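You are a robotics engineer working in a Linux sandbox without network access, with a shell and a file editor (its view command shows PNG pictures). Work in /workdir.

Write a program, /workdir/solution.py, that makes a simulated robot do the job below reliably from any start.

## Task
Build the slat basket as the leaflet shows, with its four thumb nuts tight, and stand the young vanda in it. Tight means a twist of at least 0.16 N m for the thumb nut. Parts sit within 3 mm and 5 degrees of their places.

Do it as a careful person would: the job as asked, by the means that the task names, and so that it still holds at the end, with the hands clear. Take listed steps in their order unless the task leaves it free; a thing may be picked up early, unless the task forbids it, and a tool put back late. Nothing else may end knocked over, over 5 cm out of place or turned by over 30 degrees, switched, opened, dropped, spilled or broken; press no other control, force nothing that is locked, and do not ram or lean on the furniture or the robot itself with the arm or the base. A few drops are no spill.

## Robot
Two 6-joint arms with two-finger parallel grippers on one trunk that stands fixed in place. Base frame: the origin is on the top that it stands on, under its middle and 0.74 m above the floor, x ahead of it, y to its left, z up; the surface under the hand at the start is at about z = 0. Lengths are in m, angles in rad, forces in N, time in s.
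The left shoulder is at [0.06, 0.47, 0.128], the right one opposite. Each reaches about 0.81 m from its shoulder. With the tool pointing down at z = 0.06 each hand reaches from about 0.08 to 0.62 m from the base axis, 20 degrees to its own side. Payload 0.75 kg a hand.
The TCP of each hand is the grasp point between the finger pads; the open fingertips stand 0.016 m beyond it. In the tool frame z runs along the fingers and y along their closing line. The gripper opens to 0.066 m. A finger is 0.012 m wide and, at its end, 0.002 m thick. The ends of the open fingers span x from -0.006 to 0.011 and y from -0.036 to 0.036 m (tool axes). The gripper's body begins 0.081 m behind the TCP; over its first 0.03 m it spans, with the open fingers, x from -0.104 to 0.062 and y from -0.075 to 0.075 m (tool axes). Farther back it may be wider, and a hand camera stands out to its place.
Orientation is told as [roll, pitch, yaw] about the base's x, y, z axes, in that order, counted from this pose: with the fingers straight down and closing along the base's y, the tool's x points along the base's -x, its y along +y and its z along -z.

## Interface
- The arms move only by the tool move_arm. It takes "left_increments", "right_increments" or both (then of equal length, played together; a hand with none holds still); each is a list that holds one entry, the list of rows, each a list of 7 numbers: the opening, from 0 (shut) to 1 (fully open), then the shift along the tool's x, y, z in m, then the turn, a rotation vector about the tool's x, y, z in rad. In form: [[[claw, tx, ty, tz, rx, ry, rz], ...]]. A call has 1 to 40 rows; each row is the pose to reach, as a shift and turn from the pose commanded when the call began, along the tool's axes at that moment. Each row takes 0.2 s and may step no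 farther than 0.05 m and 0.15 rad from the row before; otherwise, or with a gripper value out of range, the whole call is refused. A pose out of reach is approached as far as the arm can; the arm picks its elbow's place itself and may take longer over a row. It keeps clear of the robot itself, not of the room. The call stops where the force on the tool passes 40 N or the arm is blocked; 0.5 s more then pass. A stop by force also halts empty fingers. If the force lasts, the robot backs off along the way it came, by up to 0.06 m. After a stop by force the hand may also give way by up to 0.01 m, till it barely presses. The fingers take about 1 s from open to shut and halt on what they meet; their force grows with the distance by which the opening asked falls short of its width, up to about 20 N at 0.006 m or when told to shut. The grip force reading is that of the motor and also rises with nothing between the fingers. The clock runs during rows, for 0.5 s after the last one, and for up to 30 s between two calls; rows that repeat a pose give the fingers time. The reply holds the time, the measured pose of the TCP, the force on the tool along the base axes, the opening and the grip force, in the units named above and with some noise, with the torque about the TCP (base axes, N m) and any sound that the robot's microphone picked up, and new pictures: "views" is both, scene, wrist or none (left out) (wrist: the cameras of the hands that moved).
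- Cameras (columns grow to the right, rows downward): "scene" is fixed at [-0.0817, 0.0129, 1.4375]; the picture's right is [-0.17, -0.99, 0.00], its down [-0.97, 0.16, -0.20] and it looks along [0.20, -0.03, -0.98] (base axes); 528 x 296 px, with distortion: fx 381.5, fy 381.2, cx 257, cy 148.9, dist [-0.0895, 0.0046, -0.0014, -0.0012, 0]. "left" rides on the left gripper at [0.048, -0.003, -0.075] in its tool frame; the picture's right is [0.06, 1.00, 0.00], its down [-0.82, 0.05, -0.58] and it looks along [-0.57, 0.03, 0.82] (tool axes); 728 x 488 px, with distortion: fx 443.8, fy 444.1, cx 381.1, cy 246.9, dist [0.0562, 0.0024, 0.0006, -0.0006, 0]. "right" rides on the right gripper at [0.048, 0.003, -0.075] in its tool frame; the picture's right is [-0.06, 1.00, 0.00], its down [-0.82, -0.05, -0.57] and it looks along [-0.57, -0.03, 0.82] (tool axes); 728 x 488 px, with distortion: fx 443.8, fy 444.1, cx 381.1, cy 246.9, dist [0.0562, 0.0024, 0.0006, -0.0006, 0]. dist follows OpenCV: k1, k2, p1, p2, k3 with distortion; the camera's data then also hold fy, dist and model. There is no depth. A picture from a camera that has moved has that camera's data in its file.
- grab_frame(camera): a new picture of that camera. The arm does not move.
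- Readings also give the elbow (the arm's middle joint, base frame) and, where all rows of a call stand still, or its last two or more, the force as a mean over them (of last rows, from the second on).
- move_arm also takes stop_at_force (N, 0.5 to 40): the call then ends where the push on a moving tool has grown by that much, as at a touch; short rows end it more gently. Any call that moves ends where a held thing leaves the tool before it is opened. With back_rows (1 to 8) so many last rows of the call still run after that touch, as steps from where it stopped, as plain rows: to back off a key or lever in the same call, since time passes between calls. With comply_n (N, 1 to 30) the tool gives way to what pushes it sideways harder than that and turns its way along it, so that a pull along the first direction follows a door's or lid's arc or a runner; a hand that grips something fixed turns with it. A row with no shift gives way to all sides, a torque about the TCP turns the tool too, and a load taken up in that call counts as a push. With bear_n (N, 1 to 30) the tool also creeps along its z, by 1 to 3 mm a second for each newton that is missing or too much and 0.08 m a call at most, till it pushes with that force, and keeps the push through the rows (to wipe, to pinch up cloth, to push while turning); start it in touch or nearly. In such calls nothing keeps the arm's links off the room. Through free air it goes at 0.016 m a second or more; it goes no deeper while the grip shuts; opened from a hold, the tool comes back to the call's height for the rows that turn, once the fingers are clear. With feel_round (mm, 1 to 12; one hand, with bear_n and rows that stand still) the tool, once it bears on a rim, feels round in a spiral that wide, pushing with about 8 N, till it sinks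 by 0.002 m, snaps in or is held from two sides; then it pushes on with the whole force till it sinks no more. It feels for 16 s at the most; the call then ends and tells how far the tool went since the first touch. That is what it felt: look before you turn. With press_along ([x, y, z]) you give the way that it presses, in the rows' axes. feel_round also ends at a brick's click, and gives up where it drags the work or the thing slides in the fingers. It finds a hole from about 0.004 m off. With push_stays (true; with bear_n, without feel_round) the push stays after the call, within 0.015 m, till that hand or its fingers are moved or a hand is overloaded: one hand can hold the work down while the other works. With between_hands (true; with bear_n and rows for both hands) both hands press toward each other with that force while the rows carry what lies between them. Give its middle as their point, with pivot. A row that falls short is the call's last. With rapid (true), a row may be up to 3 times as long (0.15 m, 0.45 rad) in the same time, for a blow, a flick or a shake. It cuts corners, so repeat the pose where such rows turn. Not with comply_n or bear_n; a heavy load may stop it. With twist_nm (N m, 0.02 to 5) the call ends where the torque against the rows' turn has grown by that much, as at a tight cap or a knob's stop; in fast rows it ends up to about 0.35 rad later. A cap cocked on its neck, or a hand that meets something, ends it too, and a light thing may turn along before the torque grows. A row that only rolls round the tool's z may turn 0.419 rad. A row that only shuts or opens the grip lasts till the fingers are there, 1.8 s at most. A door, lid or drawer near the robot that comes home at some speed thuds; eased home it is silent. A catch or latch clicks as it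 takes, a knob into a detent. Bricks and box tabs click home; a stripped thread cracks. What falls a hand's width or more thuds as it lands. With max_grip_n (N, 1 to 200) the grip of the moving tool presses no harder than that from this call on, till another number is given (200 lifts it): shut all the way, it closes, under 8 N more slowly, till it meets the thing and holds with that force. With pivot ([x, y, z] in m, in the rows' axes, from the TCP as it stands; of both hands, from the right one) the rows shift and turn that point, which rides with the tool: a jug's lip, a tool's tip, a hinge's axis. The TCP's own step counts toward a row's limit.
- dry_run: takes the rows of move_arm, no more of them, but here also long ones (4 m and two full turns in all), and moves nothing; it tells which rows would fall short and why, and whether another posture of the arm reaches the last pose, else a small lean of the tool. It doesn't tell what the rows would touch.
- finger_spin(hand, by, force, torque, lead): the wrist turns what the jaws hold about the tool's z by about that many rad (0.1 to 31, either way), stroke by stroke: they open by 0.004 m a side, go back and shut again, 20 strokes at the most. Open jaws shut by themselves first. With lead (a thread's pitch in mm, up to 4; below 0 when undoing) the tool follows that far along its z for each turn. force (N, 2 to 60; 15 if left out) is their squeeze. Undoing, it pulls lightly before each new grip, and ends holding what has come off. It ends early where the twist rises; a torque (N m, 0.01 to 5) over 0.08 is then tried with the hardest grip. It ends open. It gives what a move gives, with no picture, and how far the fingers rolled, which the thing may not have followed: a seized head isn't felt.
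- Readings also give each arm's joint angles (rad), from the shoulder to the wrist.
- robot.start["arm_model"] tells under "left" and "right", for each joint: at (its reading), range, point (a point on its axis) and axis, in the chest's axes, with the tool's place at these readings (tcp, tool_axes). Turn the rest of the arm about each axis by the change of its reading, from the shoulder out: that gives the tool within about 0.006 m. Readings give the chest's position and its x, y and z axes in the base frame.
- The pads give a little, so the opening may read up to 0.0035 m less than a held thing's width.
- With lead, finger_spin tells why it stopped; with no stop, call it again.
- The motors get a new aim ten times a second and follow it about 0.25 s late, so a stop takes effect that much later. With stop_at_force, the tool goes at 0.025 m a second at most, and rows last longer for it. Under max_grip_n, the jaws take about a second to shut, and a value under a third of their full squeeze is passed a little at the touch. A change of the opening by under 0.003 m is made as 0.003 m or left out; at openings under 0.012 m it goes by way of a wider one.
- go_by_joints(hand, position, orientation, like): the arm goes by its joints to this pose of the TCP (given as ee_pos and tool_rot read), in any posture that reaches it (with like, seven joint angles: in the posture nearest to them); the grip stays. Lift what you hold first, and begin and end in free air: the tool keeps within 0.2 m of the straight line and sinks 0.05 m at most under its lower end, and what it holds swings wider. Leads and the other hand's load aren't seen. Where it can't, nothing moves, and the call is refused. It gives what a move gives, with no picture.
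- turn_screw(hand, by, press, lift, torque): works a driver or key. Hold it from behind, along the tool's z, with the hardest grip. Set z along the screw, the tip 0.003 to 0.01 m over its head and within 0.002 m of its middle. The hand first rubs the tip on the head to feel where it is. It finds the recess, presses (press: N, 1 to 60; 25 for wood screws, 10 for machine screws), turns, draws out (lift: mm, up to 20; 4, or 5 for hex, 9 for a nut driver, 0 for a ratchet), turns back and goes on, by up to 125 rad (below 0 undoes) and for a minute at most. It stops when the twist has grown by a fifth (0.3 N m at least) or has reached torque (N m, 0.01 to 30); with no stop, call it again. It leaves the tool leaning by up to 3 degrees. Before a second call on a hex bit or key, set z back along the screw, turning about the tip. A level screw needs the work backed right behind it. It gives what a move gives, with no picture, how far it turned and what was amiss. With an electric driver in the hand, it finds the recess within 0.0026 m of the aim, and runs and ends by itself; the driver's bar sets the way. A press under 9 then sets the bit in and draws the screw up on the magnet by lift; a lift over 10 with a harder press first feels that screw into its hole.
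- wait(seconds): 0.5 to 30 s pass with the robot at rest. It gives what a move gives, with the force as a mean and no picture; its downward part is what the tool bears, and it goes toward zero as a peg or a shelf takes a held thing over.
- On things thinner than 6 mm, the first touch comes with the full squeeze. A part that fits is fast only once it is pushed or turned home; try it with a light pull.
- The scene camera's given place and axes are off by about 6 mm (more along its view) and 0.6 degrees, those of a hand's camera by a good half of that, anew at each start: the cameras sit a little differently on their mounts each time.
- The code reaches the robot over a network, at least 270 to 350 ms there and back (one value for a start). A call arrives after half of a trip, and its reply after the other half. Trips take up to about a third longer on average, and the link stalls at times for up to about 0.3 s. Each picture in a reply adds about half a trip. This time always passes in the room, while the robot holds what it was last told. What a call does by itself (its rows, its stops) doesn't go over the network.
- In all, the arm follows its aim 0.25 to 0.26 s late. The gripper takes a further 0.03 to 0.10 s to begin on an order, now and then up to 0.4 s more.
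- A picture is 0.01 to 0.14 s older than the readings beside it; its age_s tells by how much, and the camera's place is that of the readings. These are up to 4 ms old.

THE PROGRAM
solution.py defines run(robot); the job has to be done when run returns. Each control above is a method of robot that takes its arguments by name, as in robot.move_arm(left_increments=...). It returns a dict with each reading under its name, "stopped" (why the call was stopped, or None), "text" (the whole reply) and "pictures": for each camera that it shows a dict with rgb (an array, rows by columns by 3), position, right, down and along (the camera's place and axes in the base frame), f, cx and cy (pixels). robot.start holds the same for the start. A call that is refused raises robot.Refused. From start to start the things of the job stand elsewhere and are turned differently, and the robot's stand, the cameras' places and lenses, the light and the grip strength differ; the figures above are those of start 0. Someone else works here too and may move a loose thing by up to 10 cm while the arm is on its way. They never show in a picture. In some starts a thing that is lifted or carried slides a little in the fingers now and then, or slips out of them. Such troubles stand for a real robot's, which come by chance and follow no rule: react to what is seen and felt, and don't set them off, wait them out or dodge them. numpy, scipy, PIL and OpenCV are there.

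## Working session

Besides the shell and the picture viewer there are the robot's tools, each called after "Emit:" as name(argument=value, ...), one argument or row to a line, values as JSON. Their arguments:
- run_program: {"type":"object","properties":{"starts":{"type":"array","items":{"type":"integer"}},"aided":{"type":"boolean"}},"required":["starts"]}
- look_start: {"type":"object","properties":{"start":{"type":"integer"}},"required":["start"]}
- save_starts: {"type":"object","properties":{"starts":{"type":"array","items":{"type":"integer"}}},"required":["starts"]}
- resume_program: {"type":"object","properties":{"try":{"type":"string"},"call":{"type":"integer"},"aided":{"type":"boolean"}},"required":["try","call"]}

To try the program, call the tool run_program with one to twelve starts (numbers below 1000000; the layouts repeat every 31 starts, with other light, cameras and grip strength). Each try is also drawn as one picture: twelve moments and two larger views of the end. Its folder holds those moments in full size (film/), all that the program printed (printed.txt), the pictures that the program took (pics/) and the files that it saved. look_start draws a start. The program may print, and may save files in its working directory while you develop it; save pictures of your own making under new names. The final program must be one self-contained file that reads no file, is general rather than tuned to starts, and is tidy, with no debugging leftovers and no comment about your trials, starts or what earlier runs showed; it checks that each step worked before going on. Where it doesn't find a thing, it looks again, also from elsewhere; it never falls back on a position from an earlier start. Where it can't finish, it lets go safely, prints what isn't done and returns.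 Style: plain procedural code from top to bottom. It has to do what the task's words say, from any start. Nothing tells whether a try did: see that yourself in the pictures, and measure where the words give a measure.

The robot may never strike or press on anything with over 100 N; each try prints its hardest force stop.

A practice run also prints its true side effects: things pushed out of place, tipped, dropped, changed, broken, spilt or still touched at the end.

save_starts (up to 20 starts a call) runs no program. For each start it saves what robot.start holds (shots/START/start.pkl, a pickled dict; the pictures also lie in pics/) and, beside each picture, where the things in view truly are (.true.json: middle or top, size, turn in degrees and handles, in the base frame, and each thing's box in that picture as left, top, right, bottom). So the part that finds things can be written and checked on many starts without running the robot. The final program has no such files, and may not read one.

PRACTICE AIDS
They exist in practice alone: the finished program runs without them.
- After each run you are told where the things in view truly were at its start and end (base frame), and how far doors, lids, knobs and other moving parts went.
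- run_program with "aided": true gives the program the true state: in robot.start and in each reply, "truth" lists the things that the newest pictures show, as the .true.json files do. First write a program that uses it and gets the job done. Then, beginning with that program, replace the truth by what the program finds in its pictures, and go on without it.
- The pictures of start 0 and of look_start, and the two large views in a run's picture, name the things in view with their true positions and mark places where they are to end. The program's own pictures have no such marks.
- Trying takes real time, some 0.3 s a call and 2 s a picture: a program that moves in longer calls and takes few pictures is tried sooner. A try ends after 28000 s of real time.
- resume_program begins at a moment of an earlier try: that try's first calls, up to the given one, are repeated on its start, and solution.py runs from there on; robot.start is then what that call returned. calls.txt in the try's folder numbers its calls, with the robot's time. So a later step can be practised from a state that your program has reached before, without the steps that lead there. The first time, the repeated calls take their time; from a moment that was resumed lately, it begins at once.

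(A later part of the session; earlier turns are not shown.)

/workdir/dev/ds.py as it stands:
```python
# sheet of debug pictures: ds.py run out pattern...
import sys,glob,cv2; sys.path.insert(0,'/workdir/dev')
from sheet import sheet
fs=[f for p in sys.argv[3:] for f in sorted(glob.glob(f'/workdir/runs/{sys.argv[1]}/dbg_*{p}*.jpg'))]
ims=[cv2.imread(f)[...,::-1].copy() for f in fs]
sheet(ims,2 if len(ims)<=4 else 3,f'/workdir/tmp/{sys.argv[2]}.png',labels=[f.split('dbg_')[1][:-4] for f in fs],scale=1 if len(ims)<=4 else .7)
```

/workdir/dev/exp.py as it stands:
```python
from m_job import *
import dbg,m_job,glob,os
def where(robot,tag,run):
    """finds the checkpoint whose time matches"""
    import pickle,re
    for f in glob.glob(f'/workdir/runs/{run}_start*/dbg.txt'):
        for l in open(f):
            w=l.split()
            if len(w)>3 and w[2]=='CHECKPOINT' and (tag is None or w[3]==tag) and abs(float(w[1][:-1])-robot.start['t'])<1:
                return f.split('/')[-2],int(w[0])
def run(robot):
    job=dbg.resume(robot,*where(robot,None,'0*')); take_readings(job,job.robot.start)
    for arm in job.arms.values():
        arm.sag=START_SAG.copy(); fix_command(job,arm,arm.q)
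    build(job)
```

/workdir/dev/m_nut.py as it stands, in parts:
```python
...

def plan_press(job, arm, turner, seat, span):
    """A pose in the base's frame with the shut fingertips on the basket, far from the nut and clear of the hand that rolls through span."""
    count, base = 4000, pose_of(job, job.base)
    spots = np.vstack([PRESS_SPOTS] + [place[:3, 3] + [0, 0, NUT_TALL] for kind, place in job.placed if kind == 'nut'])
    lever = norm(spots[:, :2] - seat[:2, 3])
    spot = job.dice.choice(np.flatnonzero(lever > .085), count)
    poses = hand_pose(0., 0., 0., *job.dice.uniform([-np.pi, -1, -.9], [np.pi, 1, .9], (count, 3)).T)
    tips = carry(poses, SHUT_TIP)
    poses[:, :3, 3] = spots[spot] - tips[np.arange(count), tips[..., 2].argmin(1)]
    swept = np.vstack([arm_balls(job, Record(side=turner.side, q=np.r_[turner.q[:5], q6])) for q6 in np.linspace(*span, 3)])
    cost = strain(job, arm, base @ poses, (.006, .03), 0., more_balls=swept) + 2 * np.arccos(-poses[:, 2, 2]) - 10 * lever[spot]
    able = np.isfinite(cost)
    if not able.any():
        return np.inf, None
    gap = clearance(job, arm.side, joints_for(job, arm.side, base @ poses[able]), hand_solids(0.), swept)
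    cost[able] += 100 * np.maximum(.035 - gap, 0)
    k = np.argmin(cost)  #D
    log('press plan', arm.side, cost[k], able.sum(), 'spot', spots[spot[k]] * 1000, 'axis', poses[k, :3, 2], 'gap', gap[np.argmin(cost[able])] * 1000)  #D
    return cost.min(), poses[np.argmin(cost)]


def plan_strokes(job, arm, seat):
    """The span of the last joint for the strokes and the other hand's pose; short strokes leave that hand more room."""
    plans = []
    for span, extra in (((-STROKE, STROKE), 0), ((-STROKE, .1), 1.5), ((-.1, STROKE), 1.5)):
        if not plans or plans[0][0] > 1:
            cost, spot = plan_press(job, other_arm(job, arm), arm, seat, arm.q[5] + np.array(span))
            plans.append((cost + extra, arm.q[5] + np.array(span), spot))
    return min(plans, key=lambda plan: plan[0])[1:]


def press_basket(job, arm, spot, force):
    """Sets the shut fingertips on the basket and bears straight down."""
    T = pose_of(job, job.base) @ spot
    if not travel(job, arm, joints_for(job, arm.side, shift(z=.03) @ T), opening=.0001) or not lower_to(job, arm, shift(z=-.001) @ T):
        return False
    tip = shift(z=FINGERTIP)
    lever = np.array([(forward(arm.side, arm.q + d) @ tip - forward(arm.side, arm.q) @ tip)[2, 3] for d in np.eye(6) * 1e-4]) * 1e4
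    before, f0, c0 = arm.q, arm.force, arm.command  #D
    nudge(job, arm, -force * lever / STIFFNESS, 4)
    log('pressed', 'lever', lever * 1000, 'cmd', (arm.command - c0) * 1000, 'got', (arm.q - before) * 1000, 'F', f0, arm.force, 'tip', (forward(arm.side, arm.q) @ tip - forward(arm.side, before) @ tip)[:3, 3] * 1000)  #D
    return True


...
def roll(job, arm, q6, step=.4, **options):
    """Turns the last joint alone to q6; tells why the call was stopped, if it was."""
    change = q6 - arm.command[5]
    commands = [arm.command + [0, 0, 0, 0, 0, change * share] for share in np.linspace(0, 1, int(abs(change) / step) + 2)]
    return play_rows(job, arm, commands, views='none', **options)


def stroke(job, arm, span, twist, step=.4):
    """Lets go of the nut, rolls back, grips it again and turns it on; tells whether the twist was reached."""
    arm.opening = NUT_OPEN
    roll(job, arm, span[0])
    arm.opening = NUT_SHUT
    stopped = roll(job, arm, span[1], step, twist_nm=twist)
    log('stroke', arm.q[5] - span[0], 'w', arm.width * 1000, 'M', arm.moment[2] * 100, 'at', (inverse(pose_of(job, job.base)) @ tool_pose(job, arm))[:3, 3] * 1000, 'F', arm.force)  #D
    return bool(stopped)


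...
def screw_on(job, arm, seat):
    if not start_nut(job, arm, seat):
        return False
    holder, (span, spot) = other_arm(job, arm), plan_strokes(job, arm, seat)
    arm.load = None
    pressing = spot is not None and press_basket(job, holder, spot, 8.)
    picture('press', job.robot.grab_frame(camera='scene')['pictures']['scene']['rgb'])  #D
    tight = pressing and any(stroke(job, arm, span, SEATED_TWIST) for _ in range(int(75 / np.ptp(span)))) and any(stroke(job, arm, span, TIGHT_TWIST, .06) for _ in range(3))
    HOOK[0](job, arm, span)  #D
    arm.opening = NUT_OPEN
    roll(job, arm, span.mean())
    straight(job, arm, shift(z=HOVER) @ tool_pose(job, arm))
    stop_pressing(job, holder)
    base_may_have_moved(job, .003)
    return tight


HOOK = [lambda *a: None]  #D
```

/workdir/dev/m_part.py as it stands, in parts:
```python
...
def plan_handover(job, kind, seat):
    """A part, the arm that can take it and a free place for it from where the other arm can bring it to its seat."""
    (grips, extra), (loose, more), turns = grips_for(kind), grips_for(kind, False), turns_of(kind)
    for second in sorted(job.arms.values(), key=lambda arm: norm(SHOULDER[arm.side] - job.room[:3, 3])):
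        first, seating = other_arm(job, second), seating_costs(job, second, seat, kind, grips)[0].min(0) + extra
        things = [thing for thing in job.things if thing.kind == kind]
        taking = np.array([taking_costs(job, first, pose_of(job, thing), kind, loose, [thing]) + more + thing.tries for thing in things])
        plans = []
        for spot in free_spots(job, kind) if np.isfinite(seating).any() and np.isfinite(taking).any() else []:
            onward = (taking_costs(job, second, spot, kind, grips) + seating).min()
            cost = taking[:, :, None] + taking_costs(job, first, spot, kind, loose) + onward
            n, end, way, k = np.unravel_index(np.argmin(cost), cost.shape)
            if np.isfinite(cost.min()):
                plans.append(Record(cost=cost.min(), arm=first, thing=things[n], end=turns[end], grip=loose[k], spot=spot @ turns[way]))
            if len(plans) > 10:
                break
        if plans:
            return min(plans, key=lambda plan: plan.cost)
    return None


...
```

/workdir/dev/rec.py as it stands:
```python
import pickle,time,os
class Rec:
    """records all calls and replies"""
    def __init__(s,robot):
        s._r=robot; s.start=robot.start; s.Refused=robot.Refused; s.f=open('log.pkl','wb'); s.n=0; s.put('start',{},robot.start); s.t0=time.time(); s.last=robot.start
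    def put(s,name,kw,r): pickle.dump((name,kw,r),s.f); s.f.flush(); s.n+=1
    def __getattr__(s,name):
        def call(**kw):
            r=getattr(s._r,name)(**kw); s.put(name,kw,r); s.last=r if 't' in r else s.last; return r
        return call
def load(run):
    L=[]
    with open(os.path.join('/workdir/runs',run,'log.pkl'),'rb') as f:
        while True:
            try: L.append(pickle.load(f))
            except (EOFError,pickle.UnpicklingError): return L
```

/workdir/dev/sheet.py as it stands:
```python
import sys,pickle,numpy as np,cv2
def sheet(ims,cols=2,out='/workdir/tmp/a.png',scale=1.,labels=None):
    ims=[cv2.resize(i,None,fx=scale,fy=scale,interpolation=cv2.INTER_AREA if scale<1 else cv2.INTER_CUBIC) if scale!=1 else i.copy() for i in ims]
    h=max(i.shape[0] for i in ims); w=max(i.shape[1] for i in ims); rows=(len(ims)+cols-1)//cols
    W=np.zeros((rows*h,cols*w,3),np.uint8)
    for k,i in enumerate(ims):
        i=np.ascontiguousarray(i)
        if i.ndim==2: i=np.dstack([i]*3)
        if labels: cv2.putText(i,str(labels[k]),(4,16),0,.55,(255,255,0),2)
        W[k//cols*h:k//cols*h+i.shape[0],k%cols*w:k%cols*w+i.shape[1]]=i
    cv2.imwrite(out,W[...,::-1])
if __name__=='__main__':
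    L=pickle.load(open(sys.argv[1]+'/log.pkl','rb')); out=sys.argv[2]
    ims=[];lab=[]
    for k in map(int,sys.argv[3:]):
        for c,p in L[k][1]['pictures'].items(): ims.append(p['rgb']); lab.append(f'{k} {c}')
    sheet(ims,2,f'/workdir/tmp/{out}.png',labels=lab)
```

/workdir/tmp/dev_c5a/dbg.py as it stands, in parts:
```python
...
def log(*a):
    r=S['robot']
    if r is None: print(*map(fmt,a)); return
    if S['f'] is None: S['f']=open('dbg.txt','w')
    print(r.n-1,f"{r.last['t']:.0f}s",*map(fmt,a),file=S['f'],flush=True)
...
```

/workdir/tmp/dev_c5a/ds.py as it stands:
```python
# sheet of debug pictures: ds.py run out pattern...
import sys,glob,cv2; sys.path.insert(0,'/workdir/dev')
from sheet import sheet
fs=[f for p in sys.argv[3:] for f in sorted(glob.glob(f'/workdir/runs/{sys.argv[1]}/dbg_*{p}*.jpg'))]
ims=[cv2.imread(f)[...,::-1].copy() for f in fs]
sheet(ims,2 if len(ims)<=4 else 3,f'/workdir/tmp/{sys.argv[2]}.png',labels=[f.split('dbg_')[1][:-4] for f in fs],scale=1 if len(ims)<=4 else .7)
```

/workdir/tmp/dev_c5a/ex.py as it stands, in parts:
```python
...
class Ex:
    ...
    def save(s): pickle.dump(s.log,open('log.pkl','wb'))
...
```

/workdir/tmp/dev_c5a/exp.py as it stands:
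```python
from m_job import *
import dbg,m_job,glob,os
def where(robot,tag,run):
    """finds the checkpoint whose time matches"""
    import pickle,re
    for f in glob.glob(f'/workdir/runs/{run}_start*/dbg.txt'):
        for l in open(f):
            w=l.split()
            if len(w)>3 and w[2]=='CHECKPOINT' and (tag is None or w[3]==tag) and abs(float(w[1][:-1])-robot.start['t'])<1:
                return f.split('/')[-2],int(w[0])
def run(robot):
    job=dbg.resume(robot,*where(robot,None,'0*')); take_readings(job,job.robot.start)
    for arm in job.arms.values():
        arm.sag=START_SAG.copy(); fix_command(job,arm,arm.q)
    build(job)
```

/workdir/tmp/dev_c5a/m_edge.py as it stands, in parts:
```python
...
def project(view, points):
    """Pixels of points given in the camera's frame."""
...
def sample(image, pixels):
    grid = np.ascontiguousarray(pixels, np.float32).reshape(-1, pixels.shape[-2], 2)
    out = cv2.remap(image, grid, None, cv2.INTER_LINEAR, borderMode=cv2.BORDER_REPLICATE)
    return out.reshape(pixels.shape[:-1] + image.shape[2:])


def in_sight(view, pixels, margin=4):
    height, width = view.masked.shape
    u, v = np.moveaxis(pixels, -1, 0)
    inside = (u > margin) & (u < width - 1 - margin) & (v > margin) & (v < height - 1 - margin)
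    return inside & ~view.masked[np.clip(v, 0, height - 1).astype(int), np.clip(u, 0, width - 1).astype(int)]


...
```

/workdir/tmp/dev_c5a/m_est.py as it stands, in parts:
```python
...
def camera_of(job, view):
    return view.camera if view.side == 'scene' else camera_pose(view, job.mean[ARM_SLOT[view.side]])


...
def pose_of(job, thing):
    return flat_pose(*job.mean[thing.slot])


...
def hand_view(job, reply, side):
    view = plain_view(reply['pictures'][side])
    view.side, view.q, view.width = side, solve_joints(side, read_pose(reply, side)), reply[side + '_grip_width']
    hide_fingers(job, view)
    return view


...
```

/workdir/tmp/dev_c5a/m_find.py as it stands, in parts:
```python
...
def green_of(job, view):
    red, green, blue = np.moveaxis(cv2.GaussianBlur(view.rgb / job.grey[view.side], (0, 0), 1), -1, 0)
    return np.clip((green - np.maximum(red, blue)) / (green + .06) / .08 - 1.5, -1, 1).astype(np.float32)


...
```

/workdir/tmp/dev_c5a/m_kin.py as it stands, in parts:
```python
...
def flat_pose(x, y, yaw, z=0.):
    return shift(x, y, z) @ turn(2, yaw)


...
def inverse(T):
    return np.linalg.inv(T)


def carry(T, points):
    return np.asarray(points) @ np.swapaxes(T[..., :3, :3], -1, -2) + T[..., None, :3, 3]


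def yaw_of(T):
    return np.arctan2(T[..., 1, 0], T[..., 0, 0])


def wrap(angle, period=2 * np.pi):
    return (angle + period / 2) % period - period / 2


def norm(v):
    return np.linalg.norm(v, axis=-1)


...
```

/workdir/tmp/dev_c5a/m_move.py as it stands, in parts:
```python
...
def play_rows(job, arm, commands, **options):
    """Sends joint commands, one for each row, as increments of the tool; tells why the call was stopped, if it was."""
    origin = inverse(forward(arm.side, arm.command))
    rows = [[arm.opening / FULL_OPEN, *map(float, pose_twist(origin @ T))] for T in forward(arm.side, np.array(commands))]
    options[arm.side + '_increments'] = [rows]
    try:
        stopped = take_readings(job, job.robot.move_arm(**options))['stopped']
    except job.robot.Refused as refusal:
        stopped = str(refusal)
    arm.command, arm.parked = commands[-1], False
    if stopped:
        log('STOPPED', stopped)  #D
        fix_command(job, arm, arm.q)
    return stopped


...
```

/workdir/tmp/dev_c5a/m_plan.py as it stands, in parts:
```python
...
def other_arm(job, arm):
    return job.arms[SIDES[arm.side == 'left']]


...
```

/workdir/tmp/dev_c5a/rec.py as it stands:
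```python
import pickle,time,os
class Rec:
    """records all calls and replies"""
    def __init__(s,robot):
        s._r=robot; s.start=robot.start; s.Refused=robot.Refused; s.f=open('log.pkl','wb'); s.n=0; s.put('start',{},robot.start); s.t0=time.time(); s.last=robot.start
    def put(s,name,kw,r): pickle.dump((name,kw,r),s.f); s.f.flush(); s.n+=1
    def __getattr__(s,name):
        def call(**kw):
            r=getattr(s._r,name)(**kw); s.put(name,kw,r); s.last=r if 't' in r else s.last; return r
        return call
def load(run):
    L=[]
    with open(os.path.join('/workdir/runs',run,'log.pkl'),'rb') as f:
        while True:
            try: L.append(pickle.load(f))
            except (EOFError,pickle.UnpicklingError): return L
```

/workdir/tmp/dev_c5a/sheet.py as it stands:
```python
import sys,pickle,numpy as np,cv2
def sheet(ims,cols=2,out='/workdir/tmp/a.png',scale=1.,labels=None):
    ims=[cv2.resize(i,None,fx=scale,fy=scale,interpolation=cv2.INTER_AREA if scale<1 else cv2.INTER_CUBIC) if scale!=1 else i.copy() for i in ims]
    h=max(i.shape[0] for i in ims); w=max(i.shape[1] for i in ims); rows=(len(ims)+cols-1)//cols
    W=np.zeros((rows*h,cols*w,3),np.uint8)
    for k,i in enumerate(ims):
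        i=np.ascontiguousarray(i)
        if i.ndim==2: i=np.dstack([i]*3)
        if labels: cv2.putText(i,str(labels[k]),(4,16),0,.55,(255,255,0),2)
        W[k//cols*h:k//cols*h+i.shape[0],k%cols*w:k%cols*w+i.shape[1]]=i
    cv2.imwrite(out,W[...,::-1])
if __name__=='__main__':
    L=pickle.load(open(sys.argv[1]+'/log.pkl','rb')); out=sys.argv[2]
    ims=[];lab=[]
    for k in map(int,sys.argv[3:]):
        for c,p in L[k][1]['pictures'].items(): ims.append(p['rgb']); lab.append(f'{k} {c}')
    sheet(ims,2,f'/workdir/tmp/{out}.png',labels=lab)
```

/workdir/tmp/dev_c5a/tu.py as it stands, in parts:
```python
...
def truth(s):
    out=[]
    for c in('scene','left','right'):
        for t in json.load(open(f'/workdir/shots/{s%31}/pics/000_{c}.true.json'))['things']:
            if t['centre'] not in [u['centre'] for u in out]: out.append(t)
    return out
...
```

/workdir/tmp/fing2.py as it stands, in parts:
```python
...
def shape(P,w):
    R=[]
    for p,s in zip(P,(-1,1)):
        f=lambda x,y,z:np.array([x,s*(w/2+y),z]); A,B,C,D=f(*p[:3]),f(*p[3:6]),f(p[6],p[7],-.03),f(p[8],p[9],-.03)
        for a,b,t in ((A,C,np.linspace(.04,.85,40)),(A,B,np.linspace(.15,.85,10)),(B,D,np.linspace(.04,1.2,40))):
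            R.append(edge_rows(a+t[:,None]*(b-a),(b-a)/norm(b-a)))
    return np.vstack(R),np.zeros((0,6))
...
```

```bash
cd /workdir; python3 - <<'E'
f='dev/m_nut.py'
s=open(f).read()
a=s.index('def plan_strokes'); b=s.index('def press_basket')
s=s[:a]+s[b:]
s=s.replace("def plan_press(job, arm, turner, seat, span):","def plan_press(job, arm, turner, seat):").replace("clear of the hand that rolls through span","clear of the hand that turns it")
s=s.replace("q=np.r_[turner.q[:5], q6])) for q6 in np.linspace(*span, 3)])","q=turner.q + [0, 0, 0, 0, 0, roll])) for roll in (-STROKE, 0, STROKE)])")
s=s.replace("return np.inf, None","return None").replace("return cost.min(), poses[np.argmin(cost)]","return poses[np.argmin(cost)]")
s=s.replace("count, base = 4000,","count, base = 8000,")
s=s.replace("def stroke(job, arm, span,","def stroke(job, arm, middle,").replace("roll(job, arm, span[0])","roll(job, arm, middle - STROKE)").replace("span[1], step","middle + STROKE, step").replace("arm.q[5] - span[0]","arm.q[5] - middle")
s=s.replace("holder, (span, spot) = other_arm(job, arm), plan_strokes(job, arm, seat)\n","holder, middle = other_arm(job, arm), arm.q[5]\n    spot = plan_press(job, holder, arm, seat)\n")
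s=s.replace("arm, span, ","arm, middle, ").replace("int(75 / np.ptp(span))","45").replace("arm, span)","arm, middle)").replace("span.mean()","middle")
open(f,'w').write(s)
E
cat >> dev/exp.py <<'E'
import m_nut
def strip(job,arm,middle):
    if len(job.placed)==17:
        for tw in (.35,.45,.6,.8,.8):
            stroke(job,arm,middle,tw,.06); log('STRIP',tw,[l for l in job.robot.last['text'].split('\n') if 'sound' in l or 'crack' in l])
m_nut.HOOK[0]=strip
E
sed -i "s/        log('STOPPED', stopped)  #D/        log('STOPPED', stopped, 'M', arm.moment * 100, 'lead', (arm.command - arm.q) * 1000, [l for l in job.robot.last['text'].split('\\\\n') if 'sound' in l or 'heard' in l])  #D/" dev/m_move.py; grep -n STOPPED dev/m_move.py
```

```text
35:        log('STOPPED', stopped, 'M', arm.moment * 100, 'lead', (arm.command - arm.q) * 1000, [l for l in job.robot.last['text'].split('\n') if 'sound' in l or 'heard' in l])  #D
```

Emit:
resume_program(
  try="011_start7",
  call=292,
)

```text
start 7: the program ran to its end; ended at 1436 s after 238 calls; force stops 4, the hardest at 40 N; side effects: sb nut is still touched; picture: runs/019_start7/film.png
truly, at the start (base frame, m): dark slat middle [0.439, -0.328, 0.007], turned 12.0 degrees; dark slat middle [0.449, -0.248, 0.007], turned -1.0 degrees; pale slat middle [0.51, -0.04, 0.007], turned -95.0 degrees; pale slat middle [0.236, 0.116, 0.007], turned -7.0 degrees; pale slat middle [0.448, -0.199, 0.007], turned 2.0 degrees; pale slat middle [0.287, -0.324, 0.007], turned -62.0 degrees; dark slat middle [0.395, 0.235, 0.007], turned -158.0 degrees; dark slat middle [0.443, 0.073, 0.007], turned -1.0 degrees; pale slat middle [0.166, 0.014, 0.007], turned -5.0 degrees; pale slat middle [0.308, -0.476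, 0.007], turned -1.0 degrees; pale slat middle [0.177, -0.14, 0.007], turned 33.0 degrees; pale slat middle [0.221, 0.173, 0.007], turned 4.0 degrees; hanger strap middle [0.231, 0.266, 0.03], turned 35.0 degrees; hanger strap middle [0.107, -0.25, 0.03], turned 7.0 degrees; young vanda middle [0.476, -0.452, 0.1], turned 64.0 degrees; thumb nut middle [0.51, 0.233, 0.006], turned 7.0 degrees
truly, at the end (base frame, m): dark slat middle [0.397, -0.101, 0.021], turned 89.0 degrees; dark slat middle [0.277, -0.098, 0.021], turned -92.0 degrees; pale slat middle [0.339, -0.04, 0.09], turned -1.0 degrees; pale slat middle [0.277, -0.098, 0.077], turned -91.0 degrees; pale slat middle [0.396, -0.1, 0.077], turned -91.0 degrees; pale slat middle [0.396, -0.101, 0.049], turned 89.0 degrees; dark slat middle [0.335, -0.159, 0.063], turned 179.0 degrees; dark slat middle [0.339, -0.04, 0.063], turned -1.0 degrees; pale slat middle [0.335, -0.16, 0.09], turned 179.0 degrees; pale slat middle [0.336, -0.159, 0.035], turned 179.0 degrees; pale slat middle [0.277, -0.098, 0.049], turned 89.0 degrees; pale slat middle [0.339, -0.039, 0.035], turned -1.0 degrees; hanger strap middle [0.339, -0.039, 0.127], turned 179.0 degrees; hanger strap middle [0.335, -0.159, 0.127], turned -1.0 degrees; young vanda middle [0.476, -0.452, 0.1], turned 64.0 degrees; thumb nut middle [0.51, 0.233, 0.006], turned 7.0 degrees
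Not done: part 15
```

```bash
cd /workdir; grep -v "  aim\|change\| sink\|lowered" runs/019_start7/dbg.txt | cut -c1-200 | awk '/stroke/{n++; if(n%4!=1) next} {print}' | head -120
```

```text
294 722s CHECKPOINT p12 cpu 1
294 722s slide [-15. -35.]
296 730s basket fit 408 0.87 [ 0.2  0.1  0.1  0.1 -1.3 -2.2]
305 748s basket fit 391 0.88 [ 0.7  1.1 -0.2  1.7  0.5  2.5]
305 748s PLAN strap 12 right 1 1.48 grip [-24.    0.   16.1] lean -0.15 drop 0
306 752s take right strap 1 True [-0.   0.   0.4]
310 758s STOPPED stopped in row 1 (right hand): the force on the tool passed its limit at 40 N (the readings are from after the stop); the commanded pose is now the measured one M [ 17. -13.   1.] lea
311 760s gripped 19.40
325 816s survey 10 [('pale', []), ('dark', []), ('strap', [9, 4]), ('nut', [6, 4, 6, 4]), ('vanda', [0])]
325 816s PLAN strap 12 right 24 1.48 grip [-24.    0.   16.1] lean -0.15 drop 0
327 827s take right strap 24 True [0.2 0.  1.5]
331 834s STOPPED stopped in row 1 (right hand): the force on the tool passed its limit at 40 N (the readings are from after the stop); the commanded pose is now the measured one M [-23.  -6.  -1.] lea
332 835s gripped 16.00
333 838s STOPPED stopped in row 5 (right hand): the held thing left the tool; the commanded pose is now the measured one M [-25.  -7.   4.] lead [  1.  -21.2 -22.7   3.   23.3   0.4] []
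334 839s LOST 1.10
347 900s survey 10 [('pale', []), ('dark', []), ('strap', [13, 4]), ('nut', [8, 7, 7, 7]), ('vanda', [0])]
347 900s PLAN strap 12 right 25 1.48 grip [-24.    0.   16.1] lean -0.15 drop 0
349 913s take right strap 25 True [0.2 0.  0.4]
353 919s STOPPED stopped in row 1 (right hand): the force on the tool passed its limit at 40 N (the readings are from after the stop); the commanded pose is now the measured one M [-3. -3.  5.] lead [
354 920s gripped 18.40
367 982s survey 10 [('pale', []), ('dark', []), ('strap', [16, 4]), ('nut', [10, 9, 9, 8]), ('vanda', [0])]
367 982s PLAN strap 12 right 26 1.48 grip [-24.    0.   16.1] lean -0.15 drop 0
369 995s take right strap 26 True [ 0.2 -0.1 -0.2]
373 1002s STOPPED stopped in row 1 (right hand): the force on the tool passed its limit at 40 N (the readings are from after the stop); the commanded pose is now the measured one M [-20. -11.  -1.] le
374 1003s gripped 18.10
387 1056s survey 9 [('pale', []), ('dark', []), ('strap', [20, 3]), ('nut', [11, 11, 11, 11]), ('vanda', [0])]
387 1056s PLAN strap 12 right 27 1.48 grip [-24.    0.   16.1] lean -0.15 drop 0
389 1068s take right strap 27 True [ 0.3 -0.3  0.6]
393 1075s gripped 15.00
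394 1077s held 146 0.89 [  0.5  -0.3  -1.2  -5.3 -17.6  -5.7] [0.1 5. ]
395 1081s held 142 0.85 [ -0.7   0.    1.2  -0.8 -23.7   0.5] [0.1 5.2]
395 1081s basket fit 156 0.79 [-0.1 -0.3 -0.3  3.4 -1.1  0.4]
399 1088s held 126 0.81 [ -2.5  -0.2  -0.2 -13.7   1.   -5. ] [0.1 6.1]
399 1088s engage -9.89 [ 1.1 -1.3  1.1 -0.3] [-2.1 -2.9 -1.3]
400 1089s seated -1.21 [ 0.7 -1. ] [3.3 3.9 6.7]
400 1089s seated -1.21 [ 0.7 -1. ] [3.3 3.9 6.7]
403 1096s basket fit 445 0.86 [-1.  -0.7 -0.4 -2.6  1.5 -4.7]
403 1096s verify 276 0.92 [-1.1  0.4  0.1  5.1  2.5 -0.2] base [342.1 -98.5  -5.9]
403 1096s CHECKPOINT p13 cpu 11
403 1096s PLAN strap 13 left 12 2.19 grip [-24.    0.   15.2] lean -0.45 drop 0
405 1106s take left strap 12 True [-0.   0.  -0.1]
409 1113s gripped 15.00
410 1115s held 126 0.92 [ -0.6   0.1  -1.4  -1.  -40.2   6.2] [0.1 6.1]
412 1125s held 124 0.93 [ 0.1 -0.   0.2  0.1 -1.2  0. ] [0.1 6.1]
412 1125s basket fit 39 1.00 [  0.4   0.1  -0.1 -11.9  -0.2   0.6]
424 1142s held 110 0.90 [  0.1  -0.1   1.1   0.4 -32.3  -4.3] [0.2 5.5]
424 1142s engage -4.05 [-0.2 -2.2 -0.2 -2. ] [-1.   5.3  0.2]
425 1144s seated -1.95 [-0.3 -0. ] [  6.  -14.2   8.2]
425 1144s seated -1.95 [-0.3 -0. ] [  6.  -14.2   8.2]
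428 1151s basket fit 418 0.89 [ 0.5  0.3 -0.   4.9 -4.6  2.1]
428 1151s verify 214 0.86 [-0.4  0.1  1.   2.4 -4.6 -1. ] base [342.4 -98.3  -3.8]
428 1151s CHECKPOINT p14 cpu 12
428 1151s PLAN nut 14 right 8 2.04 grip [ 0.   0.  18.5] lean 0.00 drop 0.00
430 1166s take right nut 8 True [0.  0.  4.7]
434 1174s gripped 20.30
435 1176s held 45 0.89 [ 0.5 -0.1  0.3 -0.   0.4  0. ] [0.2 3.9]
436 1184s held 45 0.87 [ 0.3  0.1 -0.6 -0.1  0.7  0. ] [0.2 3.9]
436 1184s basket fit 36 0.97 [ -0.6  -0.   -0.1 -13.2   0.2  -2.1]
443 1194s held 44 0.89 [-0.5 -0.1  0.7  0.7  0.2 -0. ] [0.2 3.9]
443 1194s engage -5.18 [-0.5 -0.8] [ -9.8 -11.6   1.8]
443 1194s press plan left -0.27 546 spot [-60. -25.  83.] axis [ 0.4 -0.3 -0.9] gap 35.28
449 1214s pressed lever [   0.  -635.1 -380.6   62.6  -75.4    0. ] cmd [  0.   25.4  15.2 -45.4  54.1   0. ] got [  4.5  -4.1  -3.3 -31.1  30.6   0.6] F [  1.6 -10.9   9.1] [ 2.3 -7.9 17.7] tip [-3.3
452 1219s stroke 0.87 w 20.30 M 1.00 at [ 59.   60.  116.5] F [4.5 6.6 6.2]
458 1234s STOPPED stopped in row 6 (right hand): the torque grew by the amount asked; the commanded pose is now the measured one M [ 5. -7. -2.] lead [ -2.4 -21.3   6.7   2.8  -7.1 469.3] []
461 1244s stroke 0.87 w 21.70 M 4.00 at [ 58.   60.7 119.1] F [-1.1 -3.1  0.4]
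468 1270s SHORT [  1.  -26.9 -19.2  12.  -20.1  -1.7] [-1.3  0.8  0.7  0.3  1.3  2.2] [-0.1 -0.9 -1.3]
481 1326s survey 10 [('pale', []), ('dark', []), ('strap', [1]), ('nut', [14, 15, 14]), ('vanda', [0])]
485 1344s survey 13 [('pale', []), ('dark', []), ('strap', [1]), ('nut', [15, 16, 15]), ('vanda', [0])]
490 1362s survey 17 [('pale', []), ('dark', []), ('strap', [1]), ('nut', [15, 17, 15]), ('vanda', [0])]
490 1362s PLAN nut 14 right 15 2.53 grip [ 0.   0.  18.5] lean 0.00 drop 0.00
491 1368s take right nut 15 True [-0.   0.  -2.6]
495 1375s gripped 21.50
496 1377s held 46 0.74 [ 0.3 -0.1 -0.1 -5.6 -0.9 -9.3] [0.2 3.9]
497 1382s held 45 0.98 [ 1.5 -0.1  0.3  0.4  1.3 -0. ] [0.2 3.9]
497 1382s basket fit 35 0.17 [  0.6   2.3  -0.1 -13.4  -0.1 -26. ]
503 1392s held 45 0.98 [ 0.1 -0.  -0.1 -0.2  1.4 -0. ] [0.2 3.9]
503 1392s engage 4.86 [2.  1.1] [ 0.1 -0.5 21.2]
505 1395s held 45 0.96 [-0.1  0.   0.1 -0.   1.  -0. ] [0.2 3.9]
505 1395s basket fit 40 0.90 [ -2.6   3.   -0.1 -16.    0.5 -16. ]
515 1410s held 45 0.96 [ 0.   0.  -0.1 -0.   1.1 -0. ] [0.2 3.9]
515 1410s engage 5.12 [1.  1.5] [-7.4 -9.1 13. ]
517 1414s held 44 0.89 [-0.2  0.   0.2 -0.7  4.5  1.6] [0.2 3.9]
517 1414s basket fit 39 0.90 [ -2.    3.2  -0.1 -16.2   0.5 -14.4]
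522 1422s held 44 0.98 [ 0.1 -0.  -0.  -1.   1.4  0. ] [0.2 3.9]
522 1422s engage 4.92 [0.4 0.5] [-2.  -1.5 18.3]
524 1426s held 45 0.96 [-0.1  0.   0.1 -0.7  1.  -0. ] [0.2 3.9]
524 1426s basket fit 38 0.89 [ -1.8   3.5  -0.1 -15.9   0.4 -12.7]
529 1434s held 44 0.93 [-0.  -0.   0.  -0.8  1.1 -0. ] [0.2 3.9]
529 1434s engage 5.16 [-0.7 -0.9] [-0.2  0.7 19.3]
```

View /workdir/runs/019_start7/film.png

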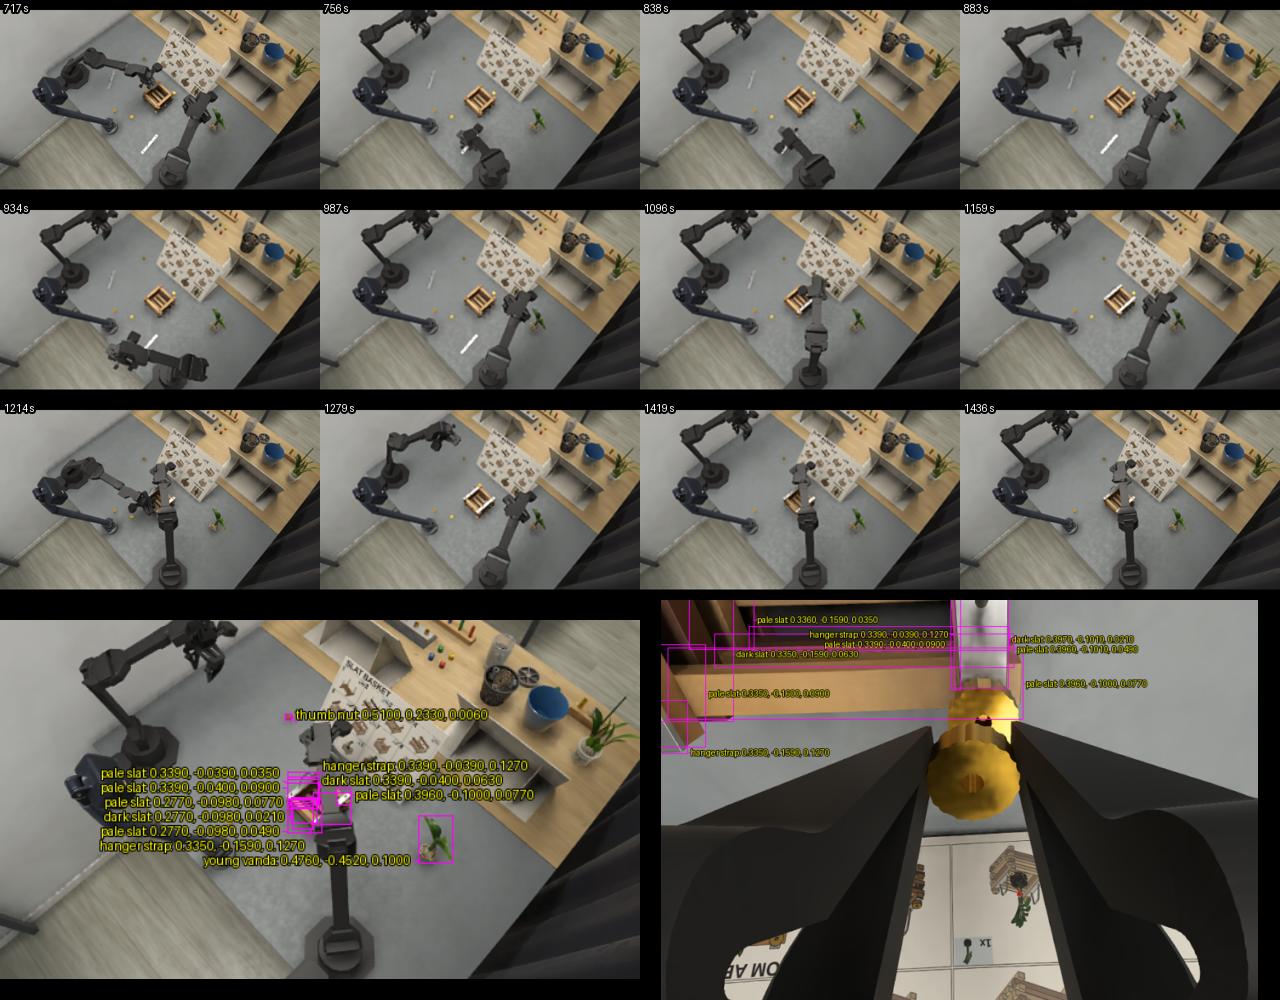

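```bash
cd /workdir; awk '$1>=306 && $1<=311 || $1>=328&&$1<=332 || $1>=390&&$1<=393 || $1>=443 && $1<=468' runs/019_start7/dbg.txt | cut -c1-260; ls -la --time-style=full-iso runs/019_start7 | awk '{print $7,$9}' | sort | sed -n '1,3p;$p'; python3 - <<'E'
import sys; sys.path.insert(0,'dev')
import rec,numpy as np
L=rec.load('019_start7')
for k in (307,308,309,310,311,329,330,331,391,392,393):
    n,kw,r=L[k-292]; print(k,n,r['right_ee_pos'],r['right_force'],r['right_grip_width'],r['right_gripper_force'])
E
```

```text
306 752s take right strap 1 True [-0.   0.   0.4]
309 757s lowered [0.6 0.8 2.8]
310 758s STOPPED stopped in row 1 (right hand): the force on the tool passed its limit at 40 N (the readings are from after the stop); the commanded pose is now the measured one M [ 17. -13.   1.] lead [ 5.8  9.7 -0.2  0.2 -1.5  3.6] []
311 760s gripped 19.40
330 833s lowered [0.2 0.5 3. ]
331 834s STOPPED stopped in row 1 (right hand): the force on the tool passed its limit at 40 N (the readings are from after the stop); the commanded pose is now the measured one M [-23.  -6.  -1.] lead [ -3.3   6.7   2.3   5.1 -11.9  -2.8] []
332 835s gripped 16.00
392 1073s lowered [0.1 0.9 2.5]
393 1075s gripped 15.00
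443 1194s held 44 0.89 [-0.5 -0.1  0.7  0.7  0.2 -0. ] [0.2 3.9]
443 1194s engage -5.18 [-0.5 -0.8] [ -9.8 -11.6   1.8]
443 1194s press plan left -0.27 546 spot [-60. -25.  83.] axis [ 0.4 -0.3 -0.9] gap 35.28
448 1212s lowered [ 1.6 -1.6  1. ]
449 1214s pressed lever [   0.  -635.1 -380.6   62.6  -75.4    0. ] cmd [  0.   25.4  15.2 -45.4  54.1   0. ] got [  4.5  -4.1  -3.3 -31.1  30.6   0.6] F [  1.6 -10.9   9.1] [ 2.3 -7.9 17.7] tip [-3.3  5.  -0.3]
452 1219s stroke 0.87 w 20.30 M 1.00 at [ 59.   60.  116.5] F [4.5 6.6 6.2]
454 1224s stroke 0.87 w 20.30 M 3.00 at [ 57.9  61.2 116.6] F [5.1 7.2 6.1]
456 1229s stroke 0.87 w 20.30 M 4.00 at [ 57.8  61.1 116. ] F [-2.4 -2.6  0.4]
458 1234s STOPPED stopped in row 6 (right hand): the torque grew by the amount asked; the commanded pose is now the measured one M [ 5. -7. -2.] lead [ -2.4 -21.3   6.7   2.8  -7.1 469.3] []
459 1235s stroke 0.41 w 20.10 M 4.00 at [ 57.1  61.2 115.8] F [ -7.7 -11.3  -3.1]
461 1244s stroke 0.87 w 21.70 M 4.00 at [ 58.   60.7 119.1] F [-1.1 -3.1  0.4]
463 1254s stroke 0.88 w 20.30 M 2.00 at [ 57.8  60.8 120.5] F [-10.4 -14.2  -0.3]
465 1264s stroke 0.87 w 20.30 M 1.00 at [ 57.1  61.9 117.2] F [ 8.5 10.   4.5]
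468 1270s SHORT [  1.  -26.9 -19.2  12.  -20.1  -1.7] [-1.3  0.8  0.7  0.3  1.3  2.2] [-0.1 -0.9 -1.3]
 
00:00:00.000000000 calls.txt
00:00:00.000000000 film.png
09:17:24.374890409 .
307 move_arm [0.0893, -0.2587, 0.0364] [-0.9, 0.8, 4.2] 0.0285 0.0
308 move_arm [0.0912, -0.2596, 0.0213] [0.1, 1.7, 3.8] 0.0285 0.0
309 move_arm [0.0897, -0.2584, 0.0169] [1.2, -6.9, 21.3] 0.0281 0.0
310 move_arm [0.0893, -0.2568, 0.0168] [-1.0, 2.3, 0.6] 0.019 0.1
311 go_by_joints [0.0894, -0.2573, 0.0169] [-0.5, -1.2, -4.1] 0.0194 0.0
329 move_arm [0.1399, -0.2513, 0.0227] [0.5, 0.7, 4.2] 0.0291 0.1
330 move_arm [0.1394, -0.2512, 0.0172] [-1.2, -0.9, 17.2] 0.0296 1.4
331 move_arm [0.1392, -0.251, 0.0172] [-0.4, 2.8, 3.4] 0.015 32.6
391 move_arm [0.1386, -0.2499, 0.0228] [-0.6, 1.6, 3.9] 0.0291 0.1
392 move_arm [0.1386, -0.2501, 0.0168] [-3.0, 0.3, 13.8] 0.0285 0.2
393 move_arm [0.1391, -0.2509, 0.0168] [-2.7, -0.5, 15.0] 0.015 33.0
```

```bash
cd /workdir; ls runs/017_start7/*.jpg; python3 dev/ds.py 017_start7 a hover down lift over; cut -c1-220 runs/017_start7/dbg.txt | head -12
```

```text
runs/017_start7/dbg_0328_hover.jpg
runs/017_start7/dbg_0333_down.jpg
runs/017_start7/dbg_0335_w30.jpg
runs/017_start7/dbg_0337_w20.jpg
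runs/017_start7/dbg_0339_shut.jpg
runs/017_start7/dbg_0341_lift.jpg
runs/017_start7/dbg_0342_over.jpg
runs/017_start7/dbg_0347_in.jpg
runs/017_start7/dbg_0349_open.jpg
runs/017_start7/dbg_0351_up.jpg
runs/017_start7/dbg_0353_parked.jpg
326 785s [ 481. -450.] 70.00
326 785s [np.float64(0.42582694372658403), np.float64(0.42582694372658403)]
328 792s    TRUTH {'centre': [0.476, -0.452, 0.1], 'yaw': 64.0, 'tilt': 0, 'foot_top_z': [0.0, 0.199]}
328 792s hover pose [ 480.6 -451.8  238.4] [-0.3 -0.3] F [-4.6 -0.2 -1.9] w 65.90
332 800s lowered [ 0.1  0.4 -0.8]
333 801s    TRUTH {'centre': [0.476, -0.452, 0.1], 'yaw': 64.0, 'tilt': 0, 'foot_top_z': [0.0, 0.199]}
333 801s down pose [ 481.  -449.6  138.9] [-0.  0.] F [1.1 0.  3.9] w 65.90
335 804s    TRUTH {'centre': [0.476, -0.452, 0.1], 'yaw': 64.0, 'tilt': 0, 'foot_top_z': [0.0, 0.199]}
335 804s w30 pose [ 480.7 -448.8  137.3] [-0.3  0.2] F [-3.3 -0.6 -0.1] w 30.00
337 807s    TRUTH {'centre': [0.476, -0.452, 0.1], 'yaw': 64.0, 'tilt': 0, 'foot_top_z': [0.0, 0.199]}
337 807s w20 pose [ 480.5 -448.7  136.9] [-0.3  0.2] F [-1.2  0.2  2.5] w 19.90
339 810s    TRUTH {'centre': [0.475, -0.451, 0.1], 'yaw': 64.0, 'tilt': 1, 'foot_top_z': [0.0, 0.2]}
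```

View /workdir/tmp/a.png

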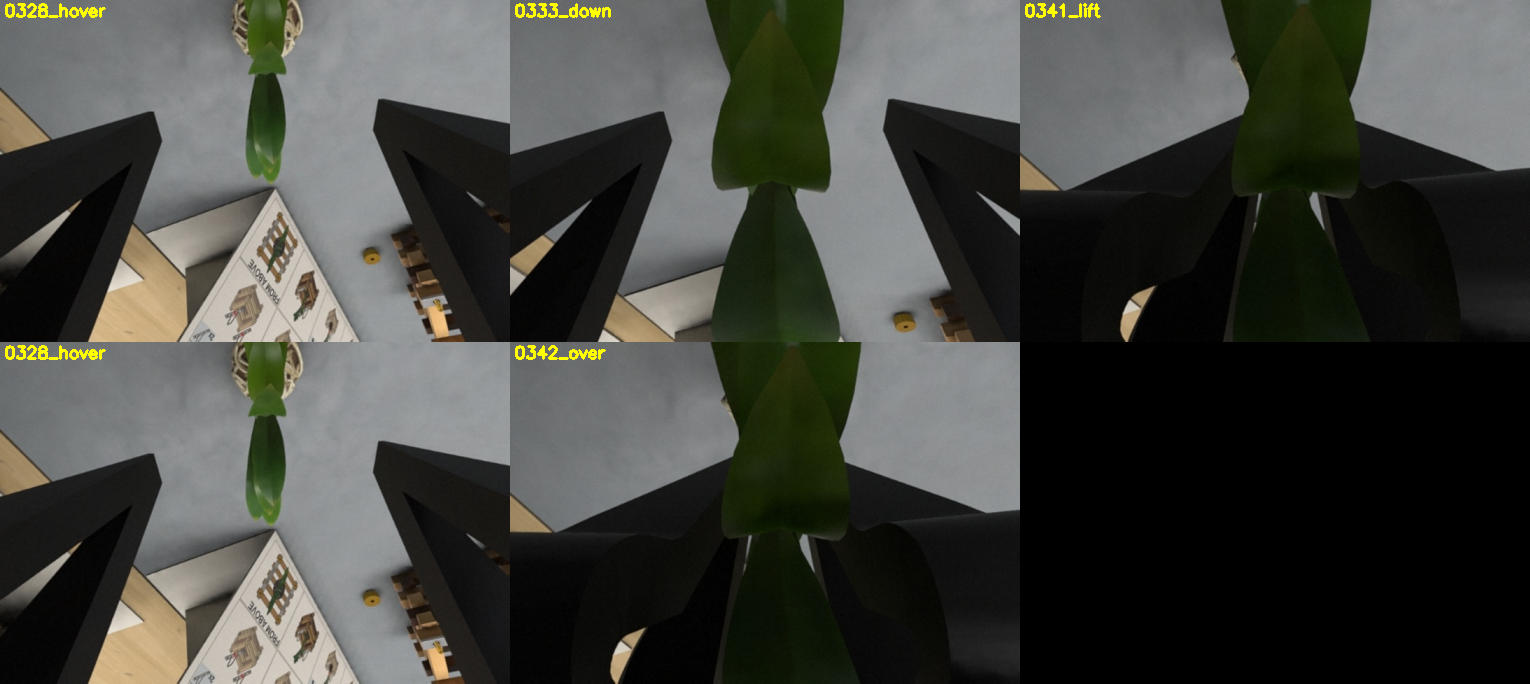

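```bash
cd /workdir; cat > tmp/t22.py <<'E'
import sys; sys.path.insert(0,'/workdir/dev')
from m_job import *; from tu import *
ims=[]; keep={}
for s in (0,2,3,5,7,13):
    L=rec.load(f'011_start{s}'); f=sorted(glob.glob(f'/workdir/runs/011_start{s}/job_*_p0.pkl'))[0]; job=pickle.load(open(f,'rb')); n=int(f.split('job_')[1][:4])
    v=[t for t in job.things if t.kind=='vanda'][0]; V=pose_of(job,v); tv=[t for t in truth(s) if 'vanda' in t['name']][0]
    print(s,V[:2,3]*1000,np.degrees(yaw_of(V)).round(),tv['centre'],tv['yaw'],tv['size'])
    views=[hand_view(job,r,'right') for _,_,r in L[:n+1] if 'right' in r.get('pictures',{})]
    keep[s]=(job,views[-12:],tv)
    for view in views[-3:][:2 if s in (0,2,3,5) else 0]:
        c=project(view,carry(inverse(camera_of(job,view))@V,[[0,0,.1]]))[0].astype(int); im=np.pad(view.rgb,((200,200),(200,200),(0,0)))
        ims.append(cv2.resize(im[c[1]+30:c[1]+370,c[0]+30:c[0]+370],None,fx=1.1,fy=1.1))
    del L
pickle.dump(keep,open('/workdir/tmp/vanda.pkl','wb'))
sheet(ims,4,'/workdir/tmp/a.png')
E
python3 tmp/t22.py
```

```text
0 [ 290. -406.] 118.0 [0.295, -0.412, 0.1] -68.0 [0.158, 0.058, 0.199]
2 [ 533. -382.] 100.0 [0.536, -0.375, 0.1] 96.0 [0.158, 0.058, 0.199]
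3 [ 571. -295.] 79.0 [0.574, -0.287, 0.1] 73.0 [0.158, 0.058, 0.199]
5 [ 407. -480.] 95.0 [0.408, -0.485, 0.1] -91.0 [0.158, 0.058, 0.199]
7 [ 481. -450.] 70.0 [0.476, -0.452, 0.1] 64.0 [0.158, 0.058, 0.199]
13 [ 549. -202.] 0.0 [0.559, -0.197, 0.1] 0.0 [0.158, 0.058, 0.199]
```

View /workdir/tmp/a.png

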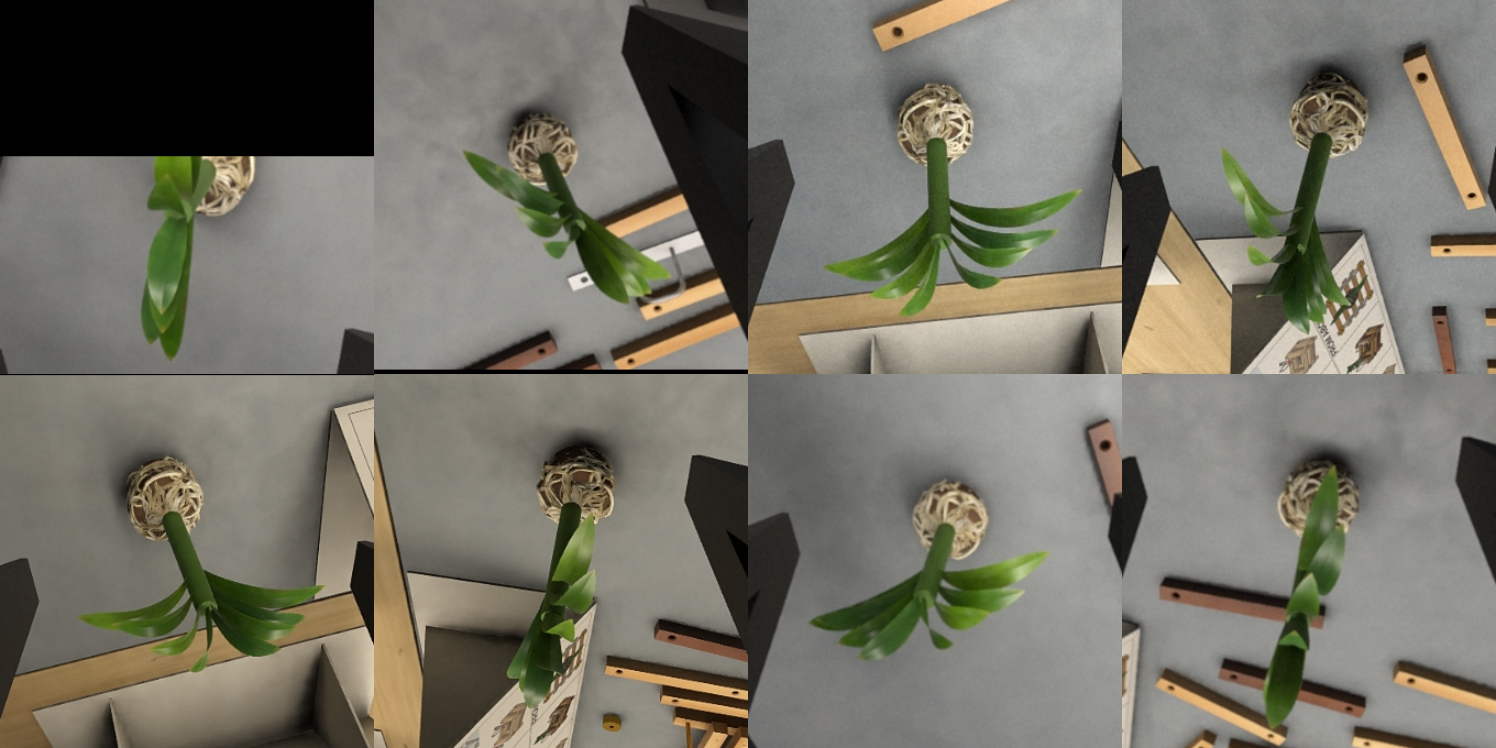

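```bash
cd /workdir; cat > tmp/t23.py <<'E'
import sys; sys.path.insert(0,'/workdir/dev')
from m_job import *; from tu import *
keep=pickle.load(open('/workdir/tmp/vanda.pkl','rb'))
x,y,z=np.mgrid[-.09:.09:.0015,-.03:.03:.0015,.04:.21:.0015]; P=np.stack([x,y,z],-1).reshape(x.shape[0],-1,3)
S=np.zeros(x.shape); N=np.zeros(x.shape); out={}
for s,(job,views,tv) in keep.items():
    d=[]
    for t in truth(s):
        if 'slat' in t['name']:
            th=min([h for h in job.things if h.kind in('pale','dark')],key=lambda h:norm(pose_of(job,h)[:2,3]-t['centre'][:2])); d.append(wrap(yaw_of(pose_of(job,th))-np.radians(t['yaw']),np.pi))
    v=[t for t in job.things if t.kind=='vanda'][0]; V=flat_pose(*job.mean[v.slot][:2],np.radians(tv['yaw'])+np.median(d)); print(s,np.degrees(np.median(d)),np.degrees(wrap(job.mean[v.slot][2]-yaw_of(V),np.pi)))
    out[s]=V
    for view in views:
        seen=carry(inverse(camera_of(job,view))@V,P); px=project(view,seen); ok=in_sight(view,px)&(seen[...,2]>.05)&(norm(seen)<.5)
        if ok.mean()>.3: S+=((sample(green_of(job,view),px)>0)*ok).reshape(x.shape); N+=ok.reshape(x.shape)
pickle.dump(out,open('/workdir/tmp/vtruth.pkl','wb'))
F=S/np.maximum(N,1); print(N.mean()); np.save('/workdir/tmp/F.npy',F)
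G=np.clip((F-.6)/.4,0,1)
a=G.max(1).T[::-1]; b=G.max(2).T[::-1]; c=G.max(0).T[::-1]
im=np.zeros((a.shape[0]+b.shape[0],a.shape[1]+c.shape[1])); im[:a.shape[0],:a.shape[1]]=a; im[a.shape[0]:,:a.shape[1]]=b; im[:a.shape[0],a.shape[1]:]=c
cv2.imwrite('/workdir/tmp/a.png',cv2.resize(im*255,None,fx=6,fy=6,interpolation=cv2.INTER_CUBIC))
E
python3 tmp/t23.py
```

```text
0 -0.08358063065786582 6.083580630657874
2 -0.044152335285502615 4.044152335285496
3 -0.8342120568279248 6.83421205682792
5 0.13673969522794194 5.863260304772054
7 0.5329948843780239 5.467005115621972
13 -0.9617550046898646 0.9617550046898646
30.61502192982456[ WARN:0@4.331] global loadsave.cpp:1063 imwrite_ Unsupported depth image for selected encoder is fallbacked to CV_8U.
```

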